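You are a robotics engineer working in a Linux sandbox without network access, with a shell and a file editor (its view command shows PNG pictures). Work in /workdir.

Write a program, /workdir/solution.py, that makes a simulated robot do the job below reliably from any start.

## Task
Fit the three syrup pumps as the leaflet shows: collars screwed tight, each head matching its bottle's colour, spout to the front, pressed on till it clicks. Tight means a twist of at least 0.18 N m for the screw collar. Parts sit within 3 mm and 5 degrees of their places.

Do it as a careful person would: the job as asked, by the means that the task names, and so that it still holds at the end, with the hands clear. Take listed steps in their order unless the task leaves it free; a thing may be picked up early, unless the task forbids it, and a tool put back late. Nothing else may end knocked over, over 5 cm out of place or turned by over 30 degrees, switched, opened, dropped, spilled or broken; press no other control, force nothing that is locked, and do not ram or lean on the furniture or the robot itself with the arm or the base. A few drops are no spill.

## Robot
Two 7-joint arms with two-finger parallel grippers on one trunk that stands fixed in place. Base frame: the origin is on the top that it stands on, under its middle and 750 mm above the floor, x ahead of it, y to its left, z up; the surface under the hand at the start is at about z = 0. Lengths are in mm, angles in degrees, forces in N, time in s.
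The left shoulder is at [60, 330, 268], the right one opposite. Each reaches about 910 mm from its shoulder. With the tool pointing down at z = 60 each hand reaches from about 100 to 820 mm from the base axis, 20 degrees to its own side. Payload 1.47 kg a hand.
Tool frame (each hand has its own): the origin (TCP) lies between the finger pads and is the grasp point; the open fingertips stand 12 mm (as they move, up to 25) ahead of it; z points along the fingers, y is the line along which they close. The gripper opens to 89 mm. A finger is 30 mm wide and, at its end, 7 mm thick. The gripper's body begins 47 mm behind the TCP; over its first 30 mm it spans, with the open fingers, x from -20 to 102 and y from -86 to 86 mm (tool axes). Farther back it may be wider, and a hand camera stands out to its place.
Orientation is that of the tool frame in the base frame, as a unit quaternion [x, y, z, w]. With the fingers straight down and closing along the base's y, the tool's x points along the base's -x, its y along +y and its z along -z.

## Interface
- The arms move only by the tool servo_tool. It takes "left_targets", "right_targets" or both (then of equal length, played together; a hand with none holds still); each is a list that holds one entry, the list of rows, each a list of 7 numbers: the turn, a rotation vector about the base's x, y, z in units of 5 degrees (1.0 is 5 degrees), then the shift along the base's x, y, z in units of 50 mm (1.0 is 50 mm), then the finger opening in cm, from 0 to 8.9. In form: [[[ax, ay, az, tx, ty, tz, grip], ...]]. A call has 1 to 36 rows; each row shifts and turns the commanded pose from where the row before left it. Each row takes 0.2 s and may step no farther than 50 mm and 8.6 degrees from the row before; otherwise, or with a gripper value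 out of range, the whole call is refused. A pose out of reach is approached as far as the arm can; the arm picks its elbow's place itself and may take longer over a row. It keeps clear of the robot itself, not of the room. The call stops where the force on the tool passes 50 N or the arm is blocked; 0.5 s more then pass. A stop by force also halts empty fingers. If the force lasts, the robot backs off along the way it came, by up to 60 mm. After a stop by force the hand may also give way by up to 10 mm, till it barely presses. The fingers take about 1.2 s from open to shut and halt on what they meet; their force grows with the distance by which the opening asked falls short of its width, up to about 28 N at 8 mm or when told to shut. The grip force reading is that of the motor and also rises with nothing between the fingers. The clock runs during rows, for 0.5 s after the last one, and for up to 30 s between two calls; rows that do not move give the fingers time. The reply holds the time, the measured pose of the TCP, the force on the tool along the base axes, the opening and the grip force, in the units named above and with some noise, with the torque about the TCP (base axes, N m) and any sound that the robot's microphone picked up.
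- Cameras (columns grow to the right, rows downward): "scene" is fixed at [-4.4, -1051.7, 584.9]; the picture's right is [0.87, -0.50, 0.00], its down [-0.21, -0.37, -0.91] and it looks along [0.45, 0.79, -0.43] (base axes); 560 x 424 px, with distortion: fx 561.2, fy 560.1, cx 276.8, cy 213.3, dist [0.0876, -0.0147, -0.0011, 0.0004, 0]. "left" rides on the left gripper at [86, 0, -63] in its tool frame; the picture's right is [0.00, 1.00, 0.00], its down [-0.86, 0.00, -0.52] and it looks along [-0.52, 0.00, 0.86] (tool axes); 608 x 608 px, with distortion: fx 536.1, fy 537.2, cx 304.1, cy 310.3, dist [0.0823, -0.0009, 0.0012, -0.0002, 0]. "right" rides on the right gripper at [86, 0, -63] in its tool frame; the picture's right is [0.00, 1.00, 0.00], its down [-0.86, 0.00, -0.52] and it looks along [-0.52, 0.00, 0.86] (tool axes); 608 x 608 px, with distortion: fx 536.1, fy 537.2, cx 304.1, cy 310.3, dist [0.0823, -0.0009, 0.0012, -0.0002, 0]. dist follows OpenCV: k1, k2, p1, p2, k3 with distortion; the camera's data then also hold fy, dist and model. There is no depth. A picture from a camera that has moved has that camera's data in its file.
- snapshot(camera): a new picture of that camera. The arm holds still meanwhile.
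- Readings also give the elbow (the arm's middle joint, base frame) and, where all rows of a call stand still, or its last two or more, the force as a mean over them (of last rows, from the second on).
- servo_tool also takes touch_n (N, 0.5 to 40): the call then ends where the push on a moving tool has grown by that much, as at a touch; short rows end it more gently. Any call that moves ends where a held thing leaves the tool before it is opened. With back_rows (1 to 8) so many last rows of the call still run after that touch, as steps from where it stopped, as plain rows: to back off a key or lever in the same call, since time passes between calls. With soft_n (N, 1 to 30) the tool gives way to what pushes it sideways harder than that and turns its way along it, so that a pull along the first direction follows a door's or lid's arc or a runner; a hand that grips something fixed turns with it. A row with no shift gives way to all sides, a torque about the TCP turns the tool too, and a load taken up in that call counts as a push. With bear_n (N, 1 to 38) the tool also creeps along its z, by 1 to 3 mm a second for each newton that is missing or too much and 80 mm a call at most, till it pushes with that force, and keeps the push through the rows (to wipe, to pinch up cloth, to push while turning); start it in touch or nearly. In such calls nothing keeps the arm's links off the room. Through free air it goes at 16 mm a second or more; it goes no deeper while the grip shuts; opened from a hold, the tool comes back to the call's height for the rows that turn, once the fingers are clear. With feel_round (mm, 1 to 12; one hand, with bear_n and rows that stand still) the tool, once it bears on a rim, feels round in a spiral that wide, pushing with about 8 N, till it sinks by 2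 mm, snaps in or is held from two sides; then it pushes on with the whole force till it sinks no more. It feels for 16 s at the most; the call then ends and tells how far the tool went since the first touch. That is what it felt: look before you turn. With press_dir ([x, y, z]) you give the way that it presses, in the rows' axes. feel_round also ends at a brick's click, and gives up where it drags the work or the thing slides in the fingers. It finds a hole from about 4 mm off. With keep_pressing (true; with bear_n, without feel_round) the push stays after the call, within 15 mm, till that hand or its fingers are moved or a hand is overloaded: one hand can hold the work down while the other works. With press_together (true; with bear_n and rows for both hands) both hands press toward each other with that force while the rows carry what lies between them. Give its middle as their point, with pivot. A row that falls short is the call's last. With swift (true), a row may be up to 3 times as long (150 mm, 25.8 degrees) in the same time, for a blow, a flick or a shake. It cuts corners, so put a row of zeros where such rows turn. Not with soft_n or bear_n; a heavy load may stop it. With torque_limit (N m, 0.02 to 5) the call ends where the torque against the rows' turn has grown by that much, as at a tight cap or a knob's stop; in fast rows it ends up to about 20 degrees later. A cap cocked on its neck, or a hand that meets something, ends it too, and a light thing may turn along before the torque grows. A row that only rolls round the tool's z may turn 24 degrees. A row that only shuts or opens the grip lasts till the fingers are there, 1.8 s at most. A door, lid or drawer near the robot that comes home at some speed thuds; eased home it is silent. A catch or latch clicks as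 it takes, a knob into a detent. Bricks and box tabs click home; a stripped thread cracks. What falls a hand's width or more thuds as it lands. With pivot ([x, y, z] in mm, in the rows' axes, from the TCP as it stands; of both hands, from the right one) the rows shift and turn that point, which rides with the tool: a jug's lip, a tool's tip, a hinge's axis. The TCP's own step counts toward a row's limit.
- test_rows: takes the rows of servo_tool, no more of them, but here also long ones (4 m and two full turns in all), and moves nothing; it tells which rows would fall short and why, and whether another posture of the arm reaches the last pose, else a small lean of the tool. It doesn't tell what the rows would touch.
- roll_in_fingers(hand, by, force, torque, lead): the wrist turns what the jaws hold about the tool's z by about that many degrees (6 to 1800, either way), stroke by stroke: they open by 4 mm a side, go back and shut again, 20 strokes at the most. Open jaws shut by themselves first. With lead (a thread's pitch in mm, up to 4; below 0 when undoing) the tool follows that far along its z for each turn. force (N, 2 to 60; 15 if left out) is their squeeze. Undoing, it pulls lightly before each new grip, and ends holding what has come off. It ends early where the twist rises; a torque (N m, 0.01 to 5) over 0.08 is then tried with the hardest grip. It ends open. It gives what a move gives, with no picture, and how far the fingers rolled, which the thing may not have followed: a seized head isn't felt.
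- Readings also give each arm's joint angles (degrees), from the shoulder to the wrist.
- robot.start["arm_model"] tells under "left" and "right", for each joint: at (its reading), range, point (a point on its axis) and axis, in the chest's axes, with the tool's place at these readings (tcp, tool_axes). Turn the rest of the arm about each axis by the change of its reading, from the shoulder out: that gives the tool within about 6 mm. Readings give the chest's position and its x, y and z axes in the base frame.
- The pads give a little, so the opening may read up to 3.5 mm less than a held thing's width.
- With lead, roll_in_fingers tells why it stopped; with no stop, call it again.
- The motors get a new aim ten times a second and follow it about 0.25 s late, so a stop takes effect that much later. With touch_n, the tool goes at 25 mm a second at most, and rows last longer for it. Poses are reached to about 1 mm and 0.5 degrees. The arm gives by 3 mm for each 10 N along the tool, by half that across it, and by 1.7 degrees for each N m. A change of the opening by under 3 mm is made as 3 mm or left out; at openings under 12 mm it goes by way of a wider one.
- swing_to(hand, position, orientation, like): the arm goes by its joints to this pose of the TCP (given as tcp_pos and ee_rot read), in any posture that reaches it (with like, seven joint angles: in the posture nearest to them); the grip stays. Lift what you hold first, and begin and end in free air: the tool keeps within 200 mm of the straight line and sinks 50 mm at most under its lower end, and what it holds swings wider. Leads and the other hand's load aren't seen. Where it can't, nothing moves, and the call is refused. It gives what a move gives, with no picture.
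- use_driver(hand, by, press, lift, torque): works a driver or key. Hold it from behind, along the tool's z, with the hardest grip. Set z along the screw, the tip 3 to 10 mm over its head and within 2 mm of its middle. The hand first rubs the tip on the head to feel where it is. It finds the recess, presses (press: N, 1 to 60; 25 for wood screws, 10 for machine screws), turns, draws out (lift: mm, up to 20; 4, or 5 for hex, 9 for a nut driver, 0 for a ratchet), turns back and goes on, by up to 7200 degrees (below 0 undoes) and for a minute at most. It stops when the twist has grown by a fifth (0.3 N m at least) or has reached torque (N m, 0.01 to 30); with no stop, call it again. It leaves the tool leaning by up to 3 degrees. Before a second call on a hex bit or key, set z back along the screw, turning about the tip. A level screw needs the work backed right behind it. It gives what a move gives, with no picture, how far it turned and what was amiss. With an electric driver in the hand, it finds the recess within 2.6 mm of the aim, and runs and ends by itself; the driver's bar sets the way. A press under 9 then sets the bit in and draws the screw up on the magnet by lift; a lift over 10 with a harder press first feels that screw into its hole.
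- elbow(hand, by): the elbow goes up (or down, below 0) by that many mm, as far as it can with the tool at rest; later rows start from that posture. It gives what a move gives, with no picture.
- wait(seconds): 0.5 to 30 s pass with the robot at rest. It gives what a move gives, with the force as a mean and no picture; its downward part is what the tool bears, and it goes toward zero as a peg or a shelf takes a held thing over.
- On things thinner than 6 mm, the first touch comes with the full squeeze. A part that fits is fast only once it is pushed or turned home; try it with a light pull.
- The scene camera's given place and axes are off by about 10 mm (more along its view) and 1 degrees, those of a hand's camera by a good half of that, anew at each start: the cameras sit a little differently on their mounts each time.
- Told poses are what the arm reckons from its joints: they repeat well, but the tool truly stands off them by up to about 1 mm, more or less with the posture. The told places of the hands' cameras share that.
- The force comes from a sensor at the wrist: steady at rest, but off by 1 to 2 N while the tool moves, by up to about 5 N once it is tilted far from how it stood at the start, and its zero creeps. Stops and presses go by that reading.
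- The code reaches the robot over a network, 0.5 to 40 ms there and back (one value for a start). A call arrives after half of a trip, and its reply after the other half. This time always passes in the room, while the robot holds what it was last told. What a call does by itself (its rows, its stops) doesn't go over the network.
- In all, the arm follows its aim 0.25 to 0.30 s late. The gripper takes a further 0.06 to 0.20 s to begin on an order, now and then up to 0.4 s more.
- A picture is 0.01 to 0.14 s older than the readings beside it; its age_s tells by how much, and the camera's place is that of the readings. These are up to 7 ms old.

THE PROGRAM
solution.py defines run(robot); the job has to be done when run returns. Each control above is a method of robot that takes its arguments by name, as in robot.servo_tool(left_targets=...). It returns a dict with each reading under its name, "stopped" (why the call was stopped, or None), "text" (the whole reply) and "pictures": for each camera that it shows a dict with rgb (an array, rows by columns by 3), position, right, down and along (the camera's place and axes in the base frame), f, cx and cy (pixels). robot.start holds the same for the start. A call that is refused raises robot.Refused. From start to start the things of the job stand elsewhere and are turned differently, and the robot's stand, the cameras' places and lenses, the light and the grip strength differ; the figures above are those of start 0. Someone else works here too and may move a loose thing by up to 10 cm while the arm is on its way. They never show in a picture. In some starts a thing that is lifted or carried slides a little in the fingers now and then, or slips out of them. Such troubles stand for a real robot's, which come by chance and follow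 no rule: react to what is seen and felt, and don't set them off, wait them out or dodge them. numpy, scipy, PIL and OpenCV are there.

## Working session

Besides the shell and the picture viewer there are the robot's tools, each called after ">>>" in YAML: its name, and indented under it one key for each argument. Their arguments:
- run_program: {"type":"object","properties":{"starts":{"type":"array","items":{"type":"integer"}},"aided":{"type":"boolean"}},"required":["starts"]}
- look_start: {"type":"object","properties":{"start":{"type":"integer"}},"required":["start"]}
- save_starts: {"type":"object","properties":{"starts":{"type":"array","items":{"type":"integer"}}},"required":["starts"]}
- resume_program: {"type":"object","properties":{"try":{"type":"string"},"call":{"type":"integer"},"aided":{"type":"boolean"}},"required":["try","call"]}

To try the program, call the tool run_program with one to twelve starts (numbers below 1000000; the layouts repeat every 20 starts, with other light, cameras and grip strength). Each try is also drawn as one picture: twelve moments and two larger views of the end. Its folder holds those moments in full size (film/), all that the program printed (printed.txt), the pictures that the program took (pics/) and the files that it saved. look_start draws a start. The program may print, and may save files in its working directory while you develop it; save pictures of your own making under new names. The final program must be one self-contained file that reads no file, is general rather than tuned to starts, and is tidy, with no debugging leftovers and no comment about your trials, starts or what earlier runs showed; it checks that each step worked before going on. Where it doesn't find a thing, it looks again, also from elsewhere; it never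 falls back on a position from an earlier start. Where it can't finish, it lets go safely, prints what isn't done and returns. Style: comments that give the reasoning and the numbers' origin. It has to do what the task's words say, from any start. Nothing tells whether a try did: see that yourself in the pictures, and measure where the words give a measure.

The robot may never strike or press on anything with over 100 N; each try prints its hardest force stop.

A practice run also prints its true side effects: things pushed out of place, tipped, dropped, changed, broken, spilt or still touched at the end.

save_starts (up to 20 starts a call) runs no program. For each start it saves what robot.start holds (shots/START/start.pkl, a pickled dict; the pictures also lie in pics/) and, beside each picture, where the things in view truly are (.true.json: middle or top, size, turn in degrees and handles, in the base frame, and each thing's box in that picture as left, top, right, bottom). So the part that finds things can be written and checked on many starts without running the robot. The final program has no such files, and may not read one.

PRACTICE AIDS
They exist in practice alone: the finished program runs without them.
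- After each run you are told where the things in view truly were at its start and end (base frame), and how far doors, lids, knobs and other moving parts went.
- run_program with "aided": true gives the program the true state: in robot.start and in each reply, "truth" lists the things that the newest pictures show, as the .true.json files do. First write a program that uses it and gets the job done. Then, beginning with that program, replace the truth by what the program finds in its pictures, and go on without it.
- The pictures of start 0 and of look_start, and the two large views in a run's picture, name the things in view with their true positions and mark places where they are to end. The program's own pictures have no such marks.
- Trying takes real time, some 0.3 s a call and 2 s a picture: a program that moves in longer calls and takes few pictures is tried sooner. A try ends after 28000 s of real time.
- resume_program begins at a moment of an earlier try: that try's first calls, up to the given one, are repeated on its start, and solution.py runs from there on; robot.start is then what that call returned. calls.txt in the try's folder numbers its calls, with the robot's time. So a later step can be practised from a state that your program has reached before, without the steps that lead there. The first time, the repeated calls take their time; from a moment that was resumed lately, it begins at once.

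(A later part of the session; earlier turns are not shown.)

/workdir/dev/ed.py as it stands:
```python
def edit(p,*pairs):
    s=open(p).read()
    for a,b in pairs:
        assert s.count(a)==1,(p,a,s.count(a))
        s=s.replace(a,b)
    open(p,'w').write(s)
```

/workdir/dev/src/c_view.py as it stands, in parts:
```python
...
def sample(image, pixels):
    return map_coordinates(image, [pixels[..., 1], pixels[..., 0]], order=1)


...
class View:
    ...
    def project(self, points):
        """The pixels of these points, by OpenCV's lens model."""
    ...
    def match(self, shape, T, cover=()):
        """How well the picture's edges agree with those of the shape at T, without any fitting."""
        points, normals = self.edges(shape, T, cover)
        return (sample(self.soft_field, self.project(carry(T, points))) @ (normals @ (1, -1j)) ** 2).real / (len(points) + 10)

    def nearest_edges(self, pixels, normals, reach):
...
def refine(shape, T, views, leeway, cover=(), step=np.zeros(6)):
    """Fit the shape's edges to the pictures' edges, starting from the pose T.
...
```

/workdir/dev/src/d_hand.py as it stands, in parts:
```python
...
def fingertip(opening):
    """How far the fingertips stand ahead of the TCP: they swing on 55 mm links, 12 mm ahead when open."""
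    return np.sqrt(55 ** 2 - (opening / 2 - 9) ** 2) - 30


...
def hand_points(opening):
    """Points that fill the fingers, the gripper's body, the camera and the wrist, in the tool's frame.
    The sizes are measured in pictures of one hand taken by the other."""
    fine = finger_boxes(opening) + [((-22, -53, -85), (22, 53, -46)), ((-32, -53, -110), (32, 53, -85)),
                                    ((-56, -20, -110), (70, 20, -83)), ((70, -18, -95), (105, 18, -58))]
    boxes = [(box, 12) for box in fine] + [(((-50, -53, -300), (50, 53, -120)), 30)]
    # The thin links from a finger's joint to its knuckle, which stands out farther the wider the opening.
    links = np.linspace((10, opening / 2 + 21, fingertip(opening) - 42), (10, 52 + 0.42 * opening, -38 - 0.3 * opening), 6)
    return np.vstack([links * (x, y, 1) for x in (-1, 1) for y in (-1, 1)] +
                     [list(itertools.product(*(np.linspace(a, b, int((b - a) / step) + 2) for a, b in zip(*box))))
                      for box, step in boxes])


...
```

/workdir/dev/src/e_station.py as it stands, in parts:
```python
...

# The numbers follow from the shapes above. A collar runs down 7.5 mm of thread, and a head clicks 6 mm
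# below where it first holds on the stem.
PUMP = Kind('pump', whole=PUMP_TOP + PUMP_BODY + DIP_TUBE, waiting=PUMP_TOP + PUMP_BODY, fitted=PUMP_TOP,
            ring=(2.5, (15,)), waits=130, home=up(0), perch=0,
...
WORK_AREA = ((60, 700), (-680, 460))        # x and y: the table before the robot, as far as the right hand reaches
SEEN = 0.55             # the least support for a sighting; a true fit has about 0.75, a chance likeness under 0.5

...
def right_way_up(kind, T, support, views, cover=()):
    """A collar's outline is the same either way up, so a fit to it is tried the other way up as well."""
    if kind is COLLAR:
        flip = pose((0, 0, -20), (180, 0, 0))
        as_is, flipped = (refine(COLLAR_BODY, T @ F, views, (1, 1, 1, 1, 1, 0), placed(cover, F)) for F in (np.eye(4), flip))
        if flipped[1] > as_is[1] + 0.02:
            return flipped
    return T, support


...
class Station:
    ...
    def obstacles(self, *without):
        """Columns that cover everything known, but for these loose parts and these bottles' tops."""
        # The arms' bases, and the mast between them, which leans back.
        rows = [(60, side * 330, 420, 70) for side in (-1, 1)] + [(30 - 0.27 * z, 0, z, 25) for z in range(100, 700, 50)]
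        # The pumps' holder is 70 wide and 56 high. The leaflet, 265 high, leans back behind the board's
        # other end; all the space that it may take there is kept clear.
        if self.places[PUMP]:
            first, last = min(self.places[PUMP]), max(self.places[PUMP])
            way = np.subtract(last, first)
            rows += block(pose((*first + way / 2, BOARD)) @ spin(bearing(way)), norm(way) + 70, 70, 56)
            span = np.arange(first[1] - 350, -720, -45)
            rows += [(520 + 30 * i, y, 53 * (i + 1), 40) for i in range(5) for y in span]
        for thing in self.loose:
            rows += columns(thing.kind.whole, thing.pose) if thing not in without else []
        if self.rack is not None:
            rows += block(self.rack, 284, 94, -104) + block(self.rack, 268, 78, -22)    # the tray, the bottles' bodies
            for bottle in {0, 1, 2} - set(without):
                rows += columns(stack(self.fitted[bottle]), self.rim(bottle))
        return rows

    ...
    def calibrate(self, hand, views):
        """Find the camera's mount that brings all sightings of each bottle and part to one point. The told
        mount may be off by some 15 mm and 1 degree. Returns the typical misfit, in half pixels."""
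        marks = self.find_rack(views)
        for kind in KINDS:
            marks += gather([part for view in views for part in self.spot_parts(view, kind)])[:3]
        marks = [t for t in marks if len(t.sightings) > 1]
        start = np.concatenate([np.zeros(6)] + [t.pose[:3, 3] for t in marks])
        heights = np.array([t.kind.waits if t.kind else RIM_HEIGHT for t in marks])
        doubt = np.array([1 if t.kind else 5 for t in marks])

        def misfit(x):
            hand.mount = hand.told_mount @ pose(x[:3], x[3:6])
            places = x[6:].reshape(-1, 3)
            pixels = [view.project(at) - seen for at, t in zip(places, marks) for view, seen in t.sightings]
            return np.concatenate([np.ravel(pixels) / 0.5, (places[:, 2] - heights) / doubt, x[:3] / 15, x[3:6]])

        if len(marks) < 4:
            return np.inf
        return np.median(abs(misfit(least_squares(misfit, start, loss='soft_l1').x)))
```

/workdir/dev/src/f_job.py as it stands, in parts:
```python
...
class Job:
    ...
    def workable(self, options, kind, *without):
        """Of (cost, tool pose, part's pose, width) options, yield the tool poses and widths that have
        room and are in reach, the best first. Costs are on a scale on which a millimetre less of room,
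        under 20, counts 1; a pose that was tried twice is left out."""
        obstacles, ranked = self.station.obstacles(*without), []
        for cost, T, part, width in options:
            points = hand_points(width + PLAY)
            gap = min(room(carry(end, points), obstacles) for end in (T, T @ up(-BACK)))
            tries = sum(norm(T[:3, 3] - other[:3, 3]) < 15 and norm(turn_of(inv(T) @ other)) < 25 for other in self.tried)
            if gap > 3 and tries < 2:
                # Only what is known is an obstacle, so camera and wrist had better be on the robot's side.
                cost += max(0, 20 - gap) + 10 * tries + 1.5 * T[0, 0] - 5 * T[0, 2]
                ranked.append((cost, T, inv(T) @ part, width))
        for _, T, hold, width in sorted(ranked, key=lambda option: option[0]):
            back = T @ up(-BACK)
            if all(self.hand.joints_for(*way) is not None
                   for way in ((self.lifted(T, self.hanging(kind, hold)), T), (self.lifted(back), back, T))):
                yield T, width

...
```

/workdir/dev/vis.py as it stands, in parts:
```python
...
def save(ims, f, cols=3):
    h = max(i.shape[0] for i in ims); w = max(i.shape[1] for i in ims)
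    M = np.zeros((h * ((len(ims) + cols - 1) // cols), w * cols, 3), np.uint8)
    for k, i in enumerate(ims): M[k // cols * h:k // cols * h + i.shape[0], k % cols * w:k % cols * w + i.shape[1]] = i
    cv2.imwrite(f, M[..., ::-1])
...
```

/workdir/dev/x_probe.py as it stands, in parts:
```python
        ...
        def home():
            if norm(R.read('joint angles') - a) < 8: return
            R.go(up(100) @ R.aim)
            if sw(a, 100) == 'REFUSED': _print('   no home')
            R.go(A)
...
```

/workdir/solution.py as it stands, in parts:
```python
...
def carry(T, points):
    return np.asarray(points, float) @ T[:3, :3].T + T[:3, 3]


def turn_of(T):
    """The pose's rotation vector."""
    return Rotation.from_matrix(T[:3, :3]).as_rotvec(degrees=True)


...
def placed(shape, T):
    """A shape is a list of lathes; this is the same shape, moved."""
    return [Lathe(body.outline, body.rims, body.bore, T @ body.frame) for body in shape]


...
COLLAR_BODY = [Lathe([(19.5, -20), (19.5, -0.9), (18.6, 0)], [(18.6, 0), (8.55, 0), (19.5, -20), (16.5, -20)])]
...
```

```bash
cd /workdir/dev; python3 - <<'E'
from ed import edit
edit('src/c_view.py',
("""        return (sample(self.soft_field, self.project(carry(T, points))) @ (normals @ (1, -1j)) ** 2).real / (len(points) + 10)
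""","""        field = sample(self.soft_field, self.project(carry(T, points)))
        return (field @ (normals @ (1, -1j)) ** 2).real / (len(points) + 10)
"""))
edit('src/d_hand.py',
("""    links = np.linspace((10, opening / 2 + 21, fingertip(opening) - 42), (10, 52 + 0.42 * opening, -38 - 0.3 * opening), 6)
""","""    joint, knuckle = (10, opening / 2 + 21, fingertip(opening) - 42), (10, 52 + 0.42 * opening, -38 - 0.3 * opening)
    links = np.linspace(joint, knuckle, 6)
"""))
edit('src/e_station.py',
("""        as_is, flipped = (refine(COLLAR_BODY, T @ F, views, (1, 1, 1, 1, 1, 0), placed(cover, F)) for F in (np.eye(4), flip))
""","""        as_is, flipped = (refine(COLLAR_BODY, T @ turn, views, (1, 1, 1, 1, 1, 0), placed(cover, turn))
                          for turn in (np.eye(4), flip))
"""),
("""        rows = [(60, side * 330, 420, 70) for side in (-1, 1)] + [(30 - 0.27 * z, 0, z, 25) for z in range(100, 700, 50)]
""","""        rows = [(60, side * 330, 420, 70) for side in (-1, 1)]
        rows += [(30 - 0.27 * top, 0, top, 25) for top in range(100, 700, 50)]
"""),
("a true fit has about 0.75, a chance likeness under 0.5","a true fit has about 0.75, as some edges are always faint"),
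("""# The numbers follow from the shapes above. A collar runs down 7.5 mm of thread, and a head clicks 6 mm
# below where it first holds on the stem.
""","""# The numbers follow from the shapes above. A collar rests on the start of its thread, 7.5 mm over home,
# and a head on the stem's catch, up to 6 mm over home.
"""),
("mount may be off by some 15 mm and 1 degree.","mount may be off by up to 15 mm and 1 degree."))
edit('src/f_job.py',
("""            tries = sum(norm(T[:3, 3] - other[:3, 3]) < 15 and norm(turn_of(inv(T) @ other)) < 25 for other in self.tried)
""","""            tries = sum(norm(T[:3, 3] - old[:3, 3]) < 15 and norm(turn_of(inv(T) @ old)) < 25 for old in self.tried)
"""))
E
./make.sh final; awk 'length>120 {print FILENAME": "FNR": "length}' src/*.py; export OMP_NUM_THREADS=1; python3 t11.py 0 | cut -c1-120; cp ../solution.py final_v1.py
```

```text
1501 ../solution.py
start 0 9 [ 373. -121.  143.] -100.0
   pump   0 at [271.  80. 130.] lean 0 cam 180 w 16 tcp z 160.0 -> cam -175 yawoff 105  4.3s [True, True, True] True
   pump   1 at [341.  80. 130.] lean 0 cam 180 w 16 tcp z 160.0 -> cam -175 yawoff 105  4.0s [True, True, True] True
   pump   2 at [411.  81. 130.] lean 0 cam 180 w 16 tcp z 160.0 -> cam 170 yawoff 90  4.0s [True, True, True] True
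   collar 0 at [246. -70.  28.] lean 0 cam 180 w 39 tcp z 36.0 -> cam -175 yawoff 105  2.2s [True, True, True] True
   collar 1 at [ 247. -150.   28.] lean 0 cam 180 w 39 tcp z 36.0 -> cam -175 yawoff 105  2.3s [True, True, True] True
   collar 2 at [ 261. -277.   28.] lean 40 cam 100 w 39 tcp z 37.8 -> cam -15 yawoff -15  2.5s [True, True, True] True
   head   0 at [ 333. -392.   34.] lean 0 cam -160 w 28 tcp z 42.8 -> cam 150 yawoff -0  1.5s [True, True, True] True
   head   1 at [ 233. -364.   34.] lean 24 cam 125 w 28 tcp z 41.1 -> cam 150 yawoff -0  1.5s [True, True, True] True
   head   2 at [ 423. -390.   34.] lean 0 cam -140 w 28 tcp z 42.8 -> cam 150 yawoff -0  1.4s [True, True, True] True
```

>>> run_program:
  starts: [201,202,204,205,207,209,210]

```text
start 201: the program ran to its end; ended at 1271 s after 649 calls; force stops 2, the hardest at 50 N; side effects: none; picture: runs/029_start201/film.png
truly, at the start (base frame, mm): syrup rack middle [420.0, -102.0, 76.0], turned 87.0 degrees; syrup pump middle [267.0, 134.0, 92.0], turned -92.0 degrees; syrup pump middle [337.0, 132.0, 92.0], turned -92.0 degrees; syrup pump middle [407.0, 130.0, 92.0], turned -92.0 degrees; screw collar middle [253.0, -15.0, 18.0], turned -1.0 degrees; pump head middle [303.0, -328.0, 21.0], turned -72.0 degrees; screw collar middle [235.0, -95.0, 18.0], turned -92.0 degrees; pump head middle [214.0, -308.0, 21.0], turned -127.0 degrees; screw collar middle [233.0, -175.0, 18.0], turned -92.0 degrees; pump head middle [403.0, -341.0, 21.0], turned -32.0 degrees; pump holder middle [337.0, 132.0, 36.0], turned -92.0 degrees; leaflet middle [585.0, -420.0, 133.0], turned -90.0 degrees; short blue board middle [310.0, -97.0, 4.0], turned -92.0 degrees
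truly, at the end (base frame, mm): syrup rack middle [421.0, -102.0, 76.0], turned 87.0 degrees; syrup pump middle [425.0, -6.0, 105.0], turned -95.0 degrees; syrup pump middle [416.0, -196.0, 105.0], turned -95.0 degrees; syrup pump middle [420.0, -101.0, 105.0], turned -95.0 degrees; screw collar middle [421.0, -102.0, 140.0], turned -16.0 degrees; pump head middle [435.0, -197.0, 186.0], turned 87.0 degrees; screw collar middle [416.0, -197.0, 140.0], turned -101.0 degrees; pump head middle [439.0, -102.0, 186.0], turned 87.0 degrees; screw collar middle [425.0, -7.0, 140.0], turned -51.0 degrees; pump head middle [443.0, -7.0, 186.0], turned 88.0 degrees; pump holder middle [337.0, 133.0, 36.0], turned -92.0 degrees; short blue board middle [311.0, -97.0, 4.0], turned -92.0 degrees
Yellow bottle: the collar is not as it was seen.

start 202: the program ran to its end; ended at 1212 s after 605 calls; force stops 0; side effects: none; picture: runs/029_start202/film.png
truly, at the start (base frame, mm): syrup rack middle [393.0, -13.0, 76.0], turned 76.0 degrees; syrup pump middle [271.0, 225.0, 92.0], turned -90.0 degrees; syrup pump middle [341.0, 224.0, 92.0], turned -90.0 degrees; syrup pump middle [411.0, 224.0, 92.0], turned -90.0 degrees; screw collar middle [245.0, 75.0, 18.0], turned -90.0 degrees; pump head middle [319.0, -237.0, 21.0], turned -70.0 degrees; screw collar middle [238.0, -56.0, 18.0], turned 46.0 degrees; pump head middle [229.0, -219.0, 21.0], turned -125.0 degrees; screw collar middle [233.0, -125.0, 18.0], turned -47.0 degrees; pump head middle [419.0, -247.0, 21.0], turned -30.0 degrees; short blue board middle [320.0, -5.0, 4.0], turned -90.0 degrees; leaflet middle [585.0, -320.0, 133.0], turned -90.0 degrees; pump holder middle [341.0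, 224.0, 36.0], turned -90.0 degrees
truly, at the end (base frame, mm): syrup rack middle [393.0, -12.0, 76.0], turned 76.0 degrees; syrup pump middle [415.0, 80.0, 105.0], turned -90.0 degrees; syrup pump middle [370.0, -104.0, 105.0], turned -89.0 degrees; syrup pump middle [392.0, -12.0, 105.0], turned -91.0 degrees; screw collar middle [416.0, 80.0, 140.0], turned -96.0 degrees; pump head middle [388.0, -109.0, 186.0], turned 77.0 degrees; screw collar middle [370.0, -105.0, 140.0], turned 100.0 degrees; pump head middle [411.0, -17.0, 186.0], turned 76.0 degrees; screw collar middle [393.0, -12.0, 140.0], turned -52.0 degrees; pump head middle [433.0, 75.0, 186.0], turned 76.0 degrees; pump holder middle [341.0, 225.0, 36.0], turned -90.0 degrees; short blue board middle [320.0, -5.0, 4.0], turned -90.0 degrees

start 204: the program ran to its end; ended at 1144 s after 597 calls; force stops 0; side effects: none; picture: runs/029_start204/film.png
truly, at the start (base frame, mm): syrup rack middle [427.0, -140.0, 74.0], turned -177.0 degrees; syrup pump middle [245.0, 91.0, 92.0], turned -87.0 degrees; syrup pump middle [314.0, 95.0, 92.0], turned -87.0 degrees; syrup pump middle [384.0, 98.0, 92.0], turned -87.0 degrees; screw collar middle [208.0, -68.0, 18.0], turned 33.0 degrees; pump head middle [320.0, -367.0, 21.0], turned -67.0 degrees; screw collar middle [232.0, -140.0, 18.0], turned -87.0 degrees; pump head middle [230.0, -355.0, 21.0], turned -122.0 degrees; screw collar middle [234.0, -202.0, 18.0], turned -87.0 degrees; pump head middle [417.0, -369.0, 21.0], turned 56.0 degrees; pump holder middle [314.0, 95.0, 36.0], turned -87.0 degrees; short blue board middle [307.0, -136.0, 4.0], turned -87.0 degrees; leaflet middle [585.0, -470.0, 133.0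], turned -90.0 degrees
truly, at the end (base frame, mm): syrup rack middle [429.0, -139.0, 74.0], turned -178.0 degrees; syrup pump middle [334.0, -143.0, 105.0], turned -85.0 degrees; syrup pump middle [525.0, -135.0, 102.0], turned -85.0 degrees; syrup pump middle [429.0, -139.0, 103.0], turned -85.0 degrees; screw collar middle [525.0, -135.0, 137.0], turned 60.0 degrees; pump head middle [525.0, -116.0, 183.0], turned -179.0 degrees; screw collar middle [335.0, -143.0, 139.0], turned -76.0 degrees; pump head middle [429.0, -120.0, 184.0], turned -178.0 degrees; screw collar middle [430.0, -139.0, 138.0], turned -61.0 degrees; pump head middle [334.0, -124.0, 186.0], turned -178.0 degrees; short blue board middle [307.0, -136.0, 4.0], turned -87.0 degrees; pump holder middle [315.0, 95.0, 36.0], turned -87.0 degrees

start 205: the program ran to its end; ended at 1253 s after 629 calls; force stops 0; side effects: none; picture: runs/029_start205/film.png
truly, at the start (base frame, mm): syrup rack middle [365.0, -95.0, 76.0], turned -88.0 degrees; syrup pump middle [244.0, 132.0, 92.0], turned -88.0 degrees; syrup pump middle [314.0, 134.0, 92.0], turned -88.0 degrees; syrup pump middle [384.0, 135.0, 92.0], turned -88.0 degrees; screw collar middle [223.0, -19.0, 18.0], turned -88.0 degrees; pump head middle [324.0, -325.0, 21.0], turned 171.0 degrees; screw collar middle [225.0, -99.0, 18.0], turned -88.0 degrees; pump head middle [253.0, -356.0, 21.0], turned 2.0 degrees; screw collar middle [227.0, -179.0, 18.0], turned -88.0 degrees; pump head middle [425.0, -325.0, 21.0], turned 162.0 degrees; pump holder middle [314.0, 134.0, 36.0], turned -88.0 degrees; short blue board middle [300.0, -97.0, 4.0], turned -88.0 degrees; leaflet middle [574.0, -441.0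, 133.0], turned -89.0 degrees
truly, at the end (base frame, mm): syrup rack middle [365.0, -95.0, 76.0], turned -89.0 degrees; syrup pump middle [364.0, -95.0, 105.0], turned -89.0 degrees; syrup pump middle [362.0, 0.0, 105.0], turned -87.0 degrees; syrup pump middle [367.0, -190.0, 105.0], turned -88.0 degrees; screw collar middle [365.0, -95.0, 140.0], turned -92.0 degrees; pump head middle [343.0, 0.0, 186.0], turned -88.0 degrees; screw collar middle [363.0, 0.0, 140.0], turned -93.0 degrees; pump head middle [346.0, -95.0, 186.0], turned -88.0 degrees; screw collar middle [367.0, -190.0, 140.0], turned -67.0 degrees; pump head middle [348.0, -190.0, 186.0], turned -89.0 degrees; short blue board middle [300.0, -97.0, 4.0], turned -88.0 degrees; leaflet middle [574.0, -441.0, 133.0], turned -89.0 degrees; pump holder middle [314.0, 134.0, 36.0], turned -88.0 degrees
Green bottle: the collar is not as it was seen.

start 207: the program ran to its end; ended at 1273 s after 662 calls; force stops 0; side effects: none; picture: runs/029_start207/film.png
truly, at the start (base frame, mm): syrup rack middle [386.0, -132.0, 76.0], turned 81.0 degrees; syrup pump middle [265.0, 130.0, 92.0], turned -90.0 degrees; syrup pump middle [335.0, 130.0, 92.0], turned -90.0 degrees; syrup pump middle [405.0, 130.0, 92.0], turned -90.0 degrees; screw collar middle [240.0, -20.0, 18.0], turned -90.0 degrees; pump head middle [337.0, -332.0, 21.0], turned 159.0 degrees; screw collar middle [227.0, -118.0, 18.0], turned -139.0 degrees; pump head middle [226.0, -314.0, 21.0], turned -125.0 degrees; screw collar middle [248.0, -217.0, 18.0], turned -49.0 degrees; pump head middle [416.0, -341.0, 21.0], turned -30.0 degrees; pump holder middle [335.0, 130.0, 36.0], turned -90.0 degrees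; short blue board middle [315.0, -100.0, 4.0], turned -90.0 degrees
truly, at the end (base frame, mm): syrup rack middle [386.0, -132.0, 76.0], turned 81.0 degrees; syrup pump middle [371.0, -225.0, 105.0], turned -99.0 degrees; syrup pump middle [402.0, -38.0, 105.0], turned -85.0 degrees; syrup pump middle [386.0, -131.0, 105.0], turned -85.0 degrees; screw collar middle [386.0, -132.0, 140.0], turned -91.0 degrees; pump head middle [389.0, -229.0, 186.0], turned 80.0 degrees; screw collar middle [371.0, -226.0, 140.0], turned -159.0 degrees; pump head middle [405.0, -134.0, 186.0], turned 81.0 degrees; screw collar middle [401.0, -38.0, 140.0], turned -141.0 degrees; pump head middle [420.0, -41.0, 186.0], turned 81.0 degrees; short blue board middle [315.0, -100.0, 4.0], turned -90.0 degrees; pump holder middle [335.0, 130.0, 36.0], turned -90.0 degrees
Green bottle: the collar is not as it was seen.

start 209: the program ran to its end; ended at 1321 s after 667 calls; force stops 0; side effects: none; picture: runs/029_start209/film.png
truly, at the start (base frame, mm): syrup rack middle [429.0, -32.0, 74.0], turned -168.0 degrees; syrup pump middle [260.0, 127.0, 92.0], turned -92.0 degrees; syrup pump middle [330.0, 125.0, 92.0], turned -92.0 degrees; syrup pump middle [400.0, 123.0, 92.0], turned -92.0 degrees; screw collar middle [231.0, -22.0, 18.0], turned -92.0 degrees; pump head middle [297.0, -335.0, 21.0], turned -72.0 degrees; screw collar middle [228.0, -102.0, 18.0], turned -92.0 degrees; pump head middle [208.0, -315.0, 21.0], turned -127.0 degrees; screw collar middle [226.0, -182.0, 18.0], turned -92.0 degrees; pump head middle [397.0, -348.0, 21.0], turned -32.0 degrees; pump holder middle [330.0, 125.0, 36.0], turned -92.0 degrees; short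 blue board middle [303.0, -104.0, 4.0], turned -92.0 degrees; leaflet middle [581.0, -406.0, 133.0], turned -92.0 degrees
truly, at the end (base frame, mm): syrup rack middle [431.0, -32.0, 74.0], turned -168.0 degrees; syrup pump middle [338.0, -52.0, 105.0], turned -95.0 degrees; syrup pump middle [524.0, -12.0, 102.0], turned -95.0 degrees; syrup pump middle [431.0, -32.0, 103.0], turned -104.0 degrees; screw collar middle [525.0, -12.0, 136.0], turned -115.0 degrees; pump head middle [522.0, 7.0, 183.0], turned -168.0 degrees; screw collar middle [339.0, -52.0, 139.0], turned -102.0 degrees; pump head middle [428.0, -13.0, 184.0], turned -168.0 degrees; screw collar middle [432.0, -32.0, 138.0], turned -59.0 degrees; pump head middle [335.0, -34.0, 186.0], turned -168.0 degrees; short blue board middle [303.0, -104.0, 4.0], turned -92.0 degrees; pump holder middle [330.0, 126.0, 36.0], turned -92.0 degrees
Red bottle: the head is not as it was seen.
Red bottle: the head had to be drawn into the open first.

start 210: the program ran to its end; ended at 2983 s after 1388 calls; force stops 0; side effects: none; picture: runs/029_start210/film.png
truly, at the start (base frame, mm): syrup rack middle [361.0, -102.0, 76.0], turned -92.0 degrees; syrup pump middle [252.0, 131.0, 92.0], turned -92.0 degrees; syrup pump middle [322.0, 129.0, 92.0], turned -92.0 degrees; syrup pump middle [392.0, 127.0, 92.0], turned -92.0 degrees; screw collar middle [223.0, -18.0, 18.0], turned -92.0 degrees; pump head middle [289.0, -331.0, 21.0], turned -72.0 degrees; screw collar middle [221.0, -98.0, 18.0], turned -92.0 degrees; pump head middle [200.0, -311.0, 21.0], turned -127.0 degrees; screw collar middle [218.0, -178.0, 18.0], turned -92.0 degrees; pump head middle [389.0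, -344.0, 21.0], turned -32.0 degrees; pump holder middle [322.0, 129.0, 36.0], turned -92.0 degrees; leaflet middle [582.0, -431.0, 133.0], turned -90.0 degrees; short blue board middle [296.0, -100.0, 4.0], turned -92.0 degrees
truly, at the end (base frame, mm): syrup rack middle [361.0, -101.0, 76.0], turned -92.0 degrees; syrup pump middle [363.0, -6.0, 105.0], turned -94.0 degrees; syrup pump middle [362.0, -101.0, 105.0], turned -94.0 degrees; syrup pump middle [358.0, -196.0, 105.0], turned -94.0 degrees; screw collar middle [364.0, -6.0, 140.0], turned -101.0 degrees; pump head middle [195.0, -134.0, 17.0], turned 25.0 degrees; screw collar middle [361.0, -101.0, 140.0], turned -116.0 degrees; pump head middle [343.0, -100.0, 186.0], turned -92.0 degrees; screw collar middle [358.0, -196.0, 140.0], turned -42.0 degrees; pump head middle [339.0, -196.0, 186.0], turned -91.0 degrees; short blue board middle [296.0, -100.0, 4.0], turned -92.0 degrees; pump holder middle [322.0, 130.0, 36.0], turned -92.0 degrees
Red bottle: the head is not as it was seen.
Red bottle: the head had to be drawn into the open first.
Red bottle: the head had to be drawn into the open first.
Red bottle: the head had to be drawn into the open first.
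Red bottle: the head had to be drawn into the open first.
Red bottle: the head had to be drawn into the open first.
Red bottle: the head had to be drawn into the open first.
Red bottle: the head had to be drawn into the open first.
Red bottle: the head had to be drawn into the open first.
Red bottle: the head had to be drawn into the open first.
Red bottle: the head had to be drawn into the open first.
Red bottle: the head had to be drawn into the open first.
Red bottle: the head had to be drawn into the open first.
Red bottle: the head had to be drawn into the open first.
Red bottle: the head had to be drawn into the open first.
Red bottle: the head had to be drawn into the open first.
Red bottle: the head had to be drawn into the open first.
Red bottle: the head had to be drawn into the open first.
Red bottle: the head had to be drawn into the open first.
Red bottle: the head had to be laid down elsewhere first.
Not done on the red bottle: head.
```

View /workdir/runs/029_start210/film.png

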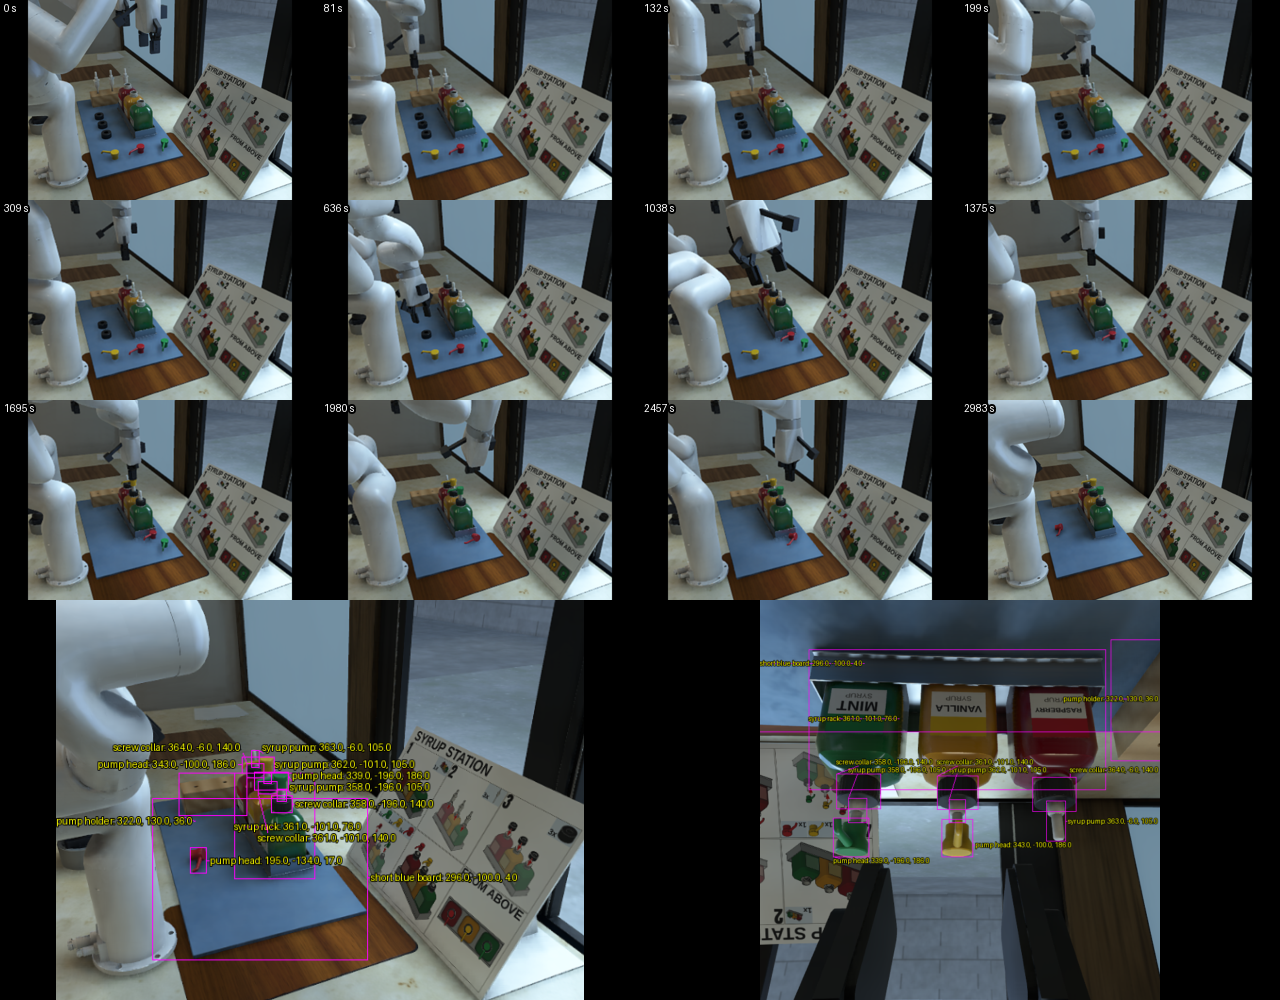

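```bash
cd /workdir/runs/029_start210; ls; ls pics | wc -l; ls pics | head -8; ls pics | tail -4; head -3 calls.txt; ls film; cat pics/$(ls pics | grep json | tail -1)
```

```text
calls.txt
film
film.png
pics
printed.txt
solution.py
546
000_left.json
000_left.png
000_right.json
000_right.png
000_scene.json
000_scene.png
007_right.json
007_right.png
985_right.json
985_right.png
988_right.json
988_right.png
1 3.2 s swing_to
2 4.2 s servo_tool
3 5.0 s servo_tool
00_0s.png
01_81s.png
02_132s.png
03_199s.png
04_309s.png
05_636s.png
06_1038s.png
07_1375s.png
08_1695s.png
09_1980s.png
10_2457s.png
11_2983s.png
{"position": [589.9, -218.5, 470.9], "right": [0.2023, -0.9794, 0.001], "down": [-0.9611, -0.1984, 0.1924], "along": [-0.1882, -0.0398, -0.9813], "f": 536.1, "cx": 304.1, "cy": 310.3, "fy": 537.2, "dist": [0.0823, -0.0009, 0.0012, -0.0002, 0], "model": "radial", "age_s": 0.036}
```

```bash
cd /workdir/runs/029_start210; awk '$2>940 && $2<1110' calls.txt | awk '{printf "%s:%s:%s ", $1,$2,substr($4,1,5)}'; cd ../../dev; python3 - <<'E'
from PIL import Image
import glob
fs=sorted(glob.glob('/workdir/runs/029_start210/film/*.png'))[5:11]
W=Image.new('RGB',(520*3,420*2))
for i,f in enumerate(fs):
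    im=Image.open(f).convert('RGB'); W.paste(im.crop((170,190,430,400)).resize((520,420),Image.LANCZOS),(520*(i%3),420*(i//3)))
W.save('m.png')
E
```

```text
412:940.9:servo 413:940.9:snaps 414:944.0:swing 415:945.0:servo 416:945.0:snaps 417:967.3:servo 418:970.1:swing 419:971.0:servo 420:971.0:test_ 421:981.4:servo 422:982.8:servo 423:984.1:servo 424:985.5:servo 425:988.5:servo 426:988.5:test_ 427:989.6:servo 428:989.6:test_ 429:992.2:servo 430:994.2:servo 431:995.4:swing 432:996.4:servo 433:996.4:snaps 434:998.1:swing 435:999.1:servo 436:999.1:snaps 437:1001.3:swing 438:1003.1:servo 439:1003.1:snaps 440:1005.2:swing 441:1007.0:servo 442:1007.0:snaps 443:1014.3:swing 444:1015.3:servo 445:1015.3:snaps 446:1018.4:swing 447:1019.4:servo 448:1019.4:snaps 449:1022.5:swing 450:1023.5:servo 451:1023.5:snaps 452:1038.3:swing 453:1039.3:servo 454:1039.3:snaps 455:1040.9:swing 456:1041.9:servo 457:1041.9:snaps 458:1044.0:swing 459:1045.0:servo 460:1045.0:snaps 461:1046.8:swing 462:1047.8:servo 463:1047.8:snaps 464:1049.7:swing 465:1050.7:servo 466:1050.7:snaps 467:1053.3:swing 468:1055.1:servo 469:1055.1:snaps 470:1084.4:servo 471:1088.1:swing 472:1089.1:servo 473:1089.1:test_ 474:1099.7:servo 475:1101.2:servo 476:1102.6:servo 477:1104.0:servo 478:1105.3:servo 479:1108.3:servo 480:1108.3:test_ 481:1109.4:servo 482:1109.5:test_ 
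```

View /workdir/dev/m.png

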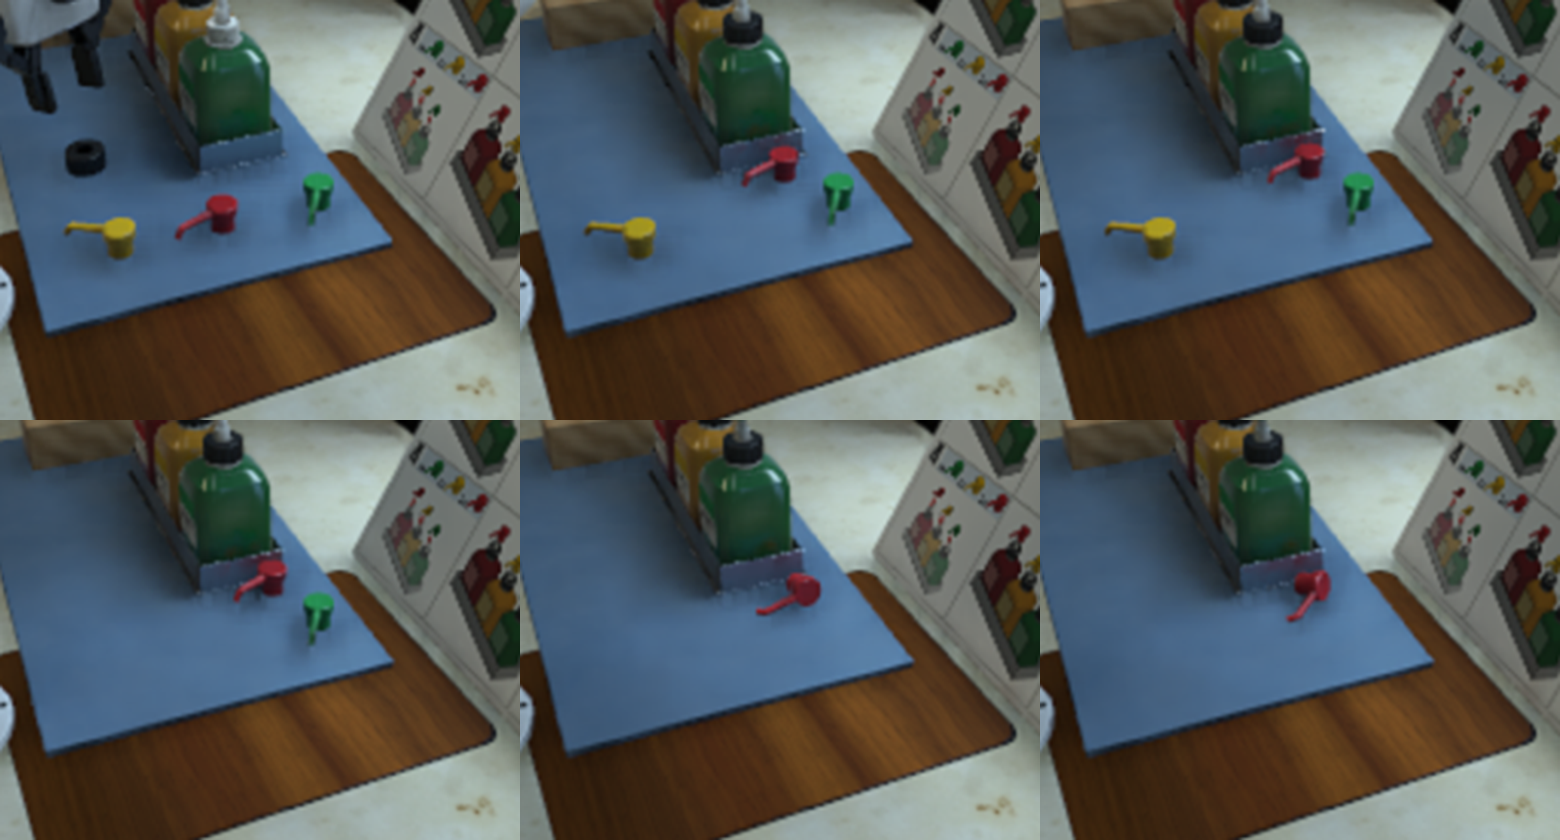

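```bash
cd /workdir; ls; ls dev dev/src; wc -l dev/src/*; ls runs | tail -20
```

```text
dev
pics
runs
shots
solution.py
start0
dev:
base.py
dd.py
ed.py
final_v1.py
hooks.py
lay.py
leaf.png
lg.sh
m.png
m004.npy
m2.png
make.sh
mkres.py
mont.py
o1.txt
o2.txt
rights.png
rp.py
rv.py
scenes0.png
scenes1.png
src
src_v1
src_v2
src_v3
src_v4
src_v5
src_v6
t1.py
t10.py
t11.py
t12.py
t13.py
t14.py
t15.py
t16.py
t17.py
t18.py
t19.py
t2.py
t20.py
t21.py
t22.py
t23.py
t24.py
t25.py
t26.py
t27.py
t28.py
t29.py
t3.py
t30.py
t31.py
t4.py
t5.py
t6.py
t7.py
t8.py
t9.py
tv.py
vis.py
x_drop.py
x_hand.py
x_probe.py
x_res.py
x_slip.py

dev/src:
a_geometry.py
b_shapes.py
c_view.py
d_hand.py
e_station.py
f_job.py
   86 dev/src/a_geometry.py
   87 dev/src/b_shapes.py
  218 dev/src/c_view.py
  175 dev/src/d_hand.py
  379 dev/src/e_station.py
  556 dev/src/f_job.py
 1501 total
023_start48
023_start50
024_start0
025_start118
025_start42
025_start47
025_start50
025_start56
025_start63
025_start71
026_start71
027_start71
028_start118
029_start201
029_start202
029_start204
029_start205
029_start207
029_start209
029_start210
```

```bash
cd /workdir/dev; cat src/a_geometry* src/b_shapes*
```

```text
"""Fit three syrup pumps in the leaflet's order: pumps in, collars tight, heads clicked on.

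The right hand does the job; the left arm only gets out of its way. Things are found in the hand
camera's pictures by fitting the edges of their known shapes, and every step is checked by feel
and by sight. When a check fails, the hand puts down what it holds, looks everything over again
and carries on from what it sees, so a part that was moved or dropped is fetched where it is.

Lengths are in mm, angles in degrees, forces in N. A pose is a 4 x 4 matrix, in the base frame
unless said otherwise.
"""
import contextlib
import functools
import itertools
from dataclasses import dataclass

import cv2
import numpy as np
from numpy.linalg import inv, norm
from scipy.ndimage import gaussian_filter, map_coordinates, maximum_filter
from scipy.optimize import least_squares
from scipy.spatial.transform import Rotation


class Trouble(Exception):
    """A step did not work; the text says what was seen or felt."""


class Refusal(Trouble):
    """The robot turned a move down, and nothing moved."""


# ---------------------------------------------------------------- geometry

def unit(v):
    return v / np.maximum(norm(v, axis=-1, keepdims=True), 1e-9)


def wrap(angle):
    return (angle + 180) % 360 - 180


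def pose(at=(0, 0, 0), turn=(0, 0, 0)):
    """The pose with this position and this rotation vector."""
    T = np.eye(4)
    T[:3, :3] = cv2.Rodrigues(np.radians(np.array(turn, float)))[0]
    T[:3, 3] = at
    return T


def up(height):
    return pose((0, 0, height))


def spin(angle):
    return pose(turn=(0, 0, angle))


def carry(T, points):
    return np.asarray(points, float) @ T[:3, :3].T + T[:3, 3]


def turn_of(T):
    """The pose's rotation vector."""
    return Rotation.from_matrix(T[:3, :3]).as_rotvec(degrees=True)


def tilt_of(T):
    """The angle between the pose's z and straight up."""
    return np.degrees(np.arccos(np.clip(T[2, 2], -1, 1)))


def bearing(v):
    """The vector's direction about z, from x."""
    return np.degrees(np.arctan2(v[1], v[0]))


def circle(count):
    a = np.arange(count) * 2 * np.pi / count
    return np.c_[np.cos(a), np.sin(a), np.zeros(count)]


def downward(yaw, lean=0):
    """The tool pointing down; its camera faces the bearing `yaw` and its fingers lean that way."""
    return spin(yaw) @ pose(turn=(0, 180 - lean, 0))


# ---------------------------------------------------------------- the things' shapes

class Lathe:
    """A round body about the z axis of `frame`.

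    `outline` gives (radius, height) from the bottom up. `rims` are the circles that show as edges
    even where they aren't on the silhouette: those that bound a flat top or underside.
    """

    def __init__(self, outline, rims=(), bore=0, frame=np.eye(4)):
        self.outline, self.rims, self.bore, self.frame = np.array(outline, float), rims, bore, frame

    def hides(self, points):
        """Which points lie inside the body."""
        x, y, z = np.moveaxis(carry(inv(self.frame), points), -1, 0)
        radius = np.interp(z, self.outline[:, 1], self.outline[:, 0], left=0, right=0)
        return (np.hypot(x, y) < radius - 0.2) & (np.hypot(x, y) >= self.bore)

    def surface(self):
        """Points all over the body."""
        low, high = self.outline[[0, -1], 1]
        heights = np.r_[self.outline[:, 1], np.arange(low, high, 2)]
        radii = np.r_[self.outline[:, 0], np.interp(np.arange(low, high, 2), *self.outline.T[::-1])]
        return carry(self.frame, np.vstack([r * circle(24) + (0, 0, h) for r, h in zip(radii, heights)]))

    def edges(self, eye):
        """Points about 1.5 mm apart on the rims and the silhouette, each with its edge's direction."""
        eye = carry(inv(self.frame), eye)
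        points, ways = [], []

        def add_circle(radius, height, where=lambda ring: slice(None)):
            ring = circle(int(4 * radius) + 8)
            ring = ring[where(ring)]
            points.append(ring * radius + (0, 0, height))
            ways.append(np.cross((0, 0, 1), ring))

        for radius, height in self.rims:
            if (eye[2] < height) == (height == self.outline[0, 1]):
                add_circle(radius, height)
        # A corner of the outline is on the silhouette where just one of its two faces is in sight.
        faces = np.vstack([(1, 0), np.diff(self.outline, axis=0), (-1, 0)])
        for (r, h), below, above in zip(self.outline, faces, faces[1:]):
            add_circle(r, h, lambda ring: np.not_equal(*(dh * (ring @ eye - r) > dr * (eye[2] - h)
                                                         for dr, dh in (below, above))))
        for (r0, h0), (r1, h1) in zip(self.outline, self.outline[1:]):
            if h1 - h0 < 3:
                continue
            # The line of sight grazes a cone this far round from the eye's side.
            graze = (r0 + (r1 - r0) * (eye[2] - h0) / (h1 - h0)) / max(norm(eye[:2]), 1e-6)
            for side in (-1, 1) if abs(graze) < 1 else ():
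                a = np.arctan2(eye[1], eye[0]) + side * np.arccos(graze)
                low, high = (np.array([r * np.cos(a), r * np.sin(a), h]) for r, h in ((r0, h0), (r1, h1)))
                line = np.linspace(low, high, int((h1 - h0) / 1.5) + 2)[1:-1]
                points.append(line)
                ways.append(np.tile(unit(high - low), (len(line), 1)))
        return carry(self.frame, np.vstack(points)), np.vstack(ways) @ self.frame[:3, :3].T


def placed(shape, T):
    """A shape is a list of lathes; this is the same shape, moved."""
    return [Lathe(body.outline, body.rims, body.bore, T @ body.frame) for body in shape]


def edges_from(eye, shape, cover=()):
    """The shape's edge points in sight of the eye, and their directions. `cover` is a further shape that
    may hide them."""
    points, ways = (np.vstack(a) for a in zip(*(body.edges(eye) for body in shape)))
    # Walk from each point toward the eye, in steps finer than any wall, till all of the shape is passed.
    sight = points[:, None] + unit(eye - points)[:, None] * np.arange(0.7, 70, 1.2)[:, None]
    seen = ~np.any([body.hides(sight).any(-1) for body in [*shape, *cover]], axis=0)
    return points[seen], ways[seen]


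# The parts' dimensions, as measured in close-ups of the hand camera. The origins are the centres of the
# neck's rim, of the underside of the pump's flange, and of the collar's and the head's top. The spout
# runs along x.
NECK = [Lathe([(18.1, -17.8), (18.1, -15.8), (15.2, -15.8), (15.2, 0)], [(15.2, 0), (12.1, -1.3)], bore=13.3)]
PUMP_TOP = [Lathe([(15, 0), (15, 2.5), (8, 2.5), (8, 16.3), (6.5, 18), (5, 18), (5, 41), (4, 42)],
                  [(15, 2.5), (4, 42)])]
PUMP_BODY = [Lathe([(4, -62), (4, -40), (11.4, -28), (11.4, 0)])]
DIP_TUBE = [Lathe([(4, -118), (4, -62)])]
COLLAR_BODY = [Lathe([(19.5, -20), (19.5, -0.9), (18.6, 0)], [(18.6, 0), (8.55, 0), (19.5, -20), (16.5, -20)])]
HEAD_BODY = [Lathe([(11, -26), (11, -14), (14, -8), (14, -1.5), (13.2, 0)], [(13.2, 0), (11, -26), (5.3, -26)])]
SPOUT = [Lathe([(3.9, 12), (3.2, 42)], frame=pose((0, 0, -4.5), (0, 90, 0)))]
SPOUT_TIP = [Lathe([(3, 0), (2.9, 9)], frame=pose((44, 0, -5), (0, 145, 0)))]
```

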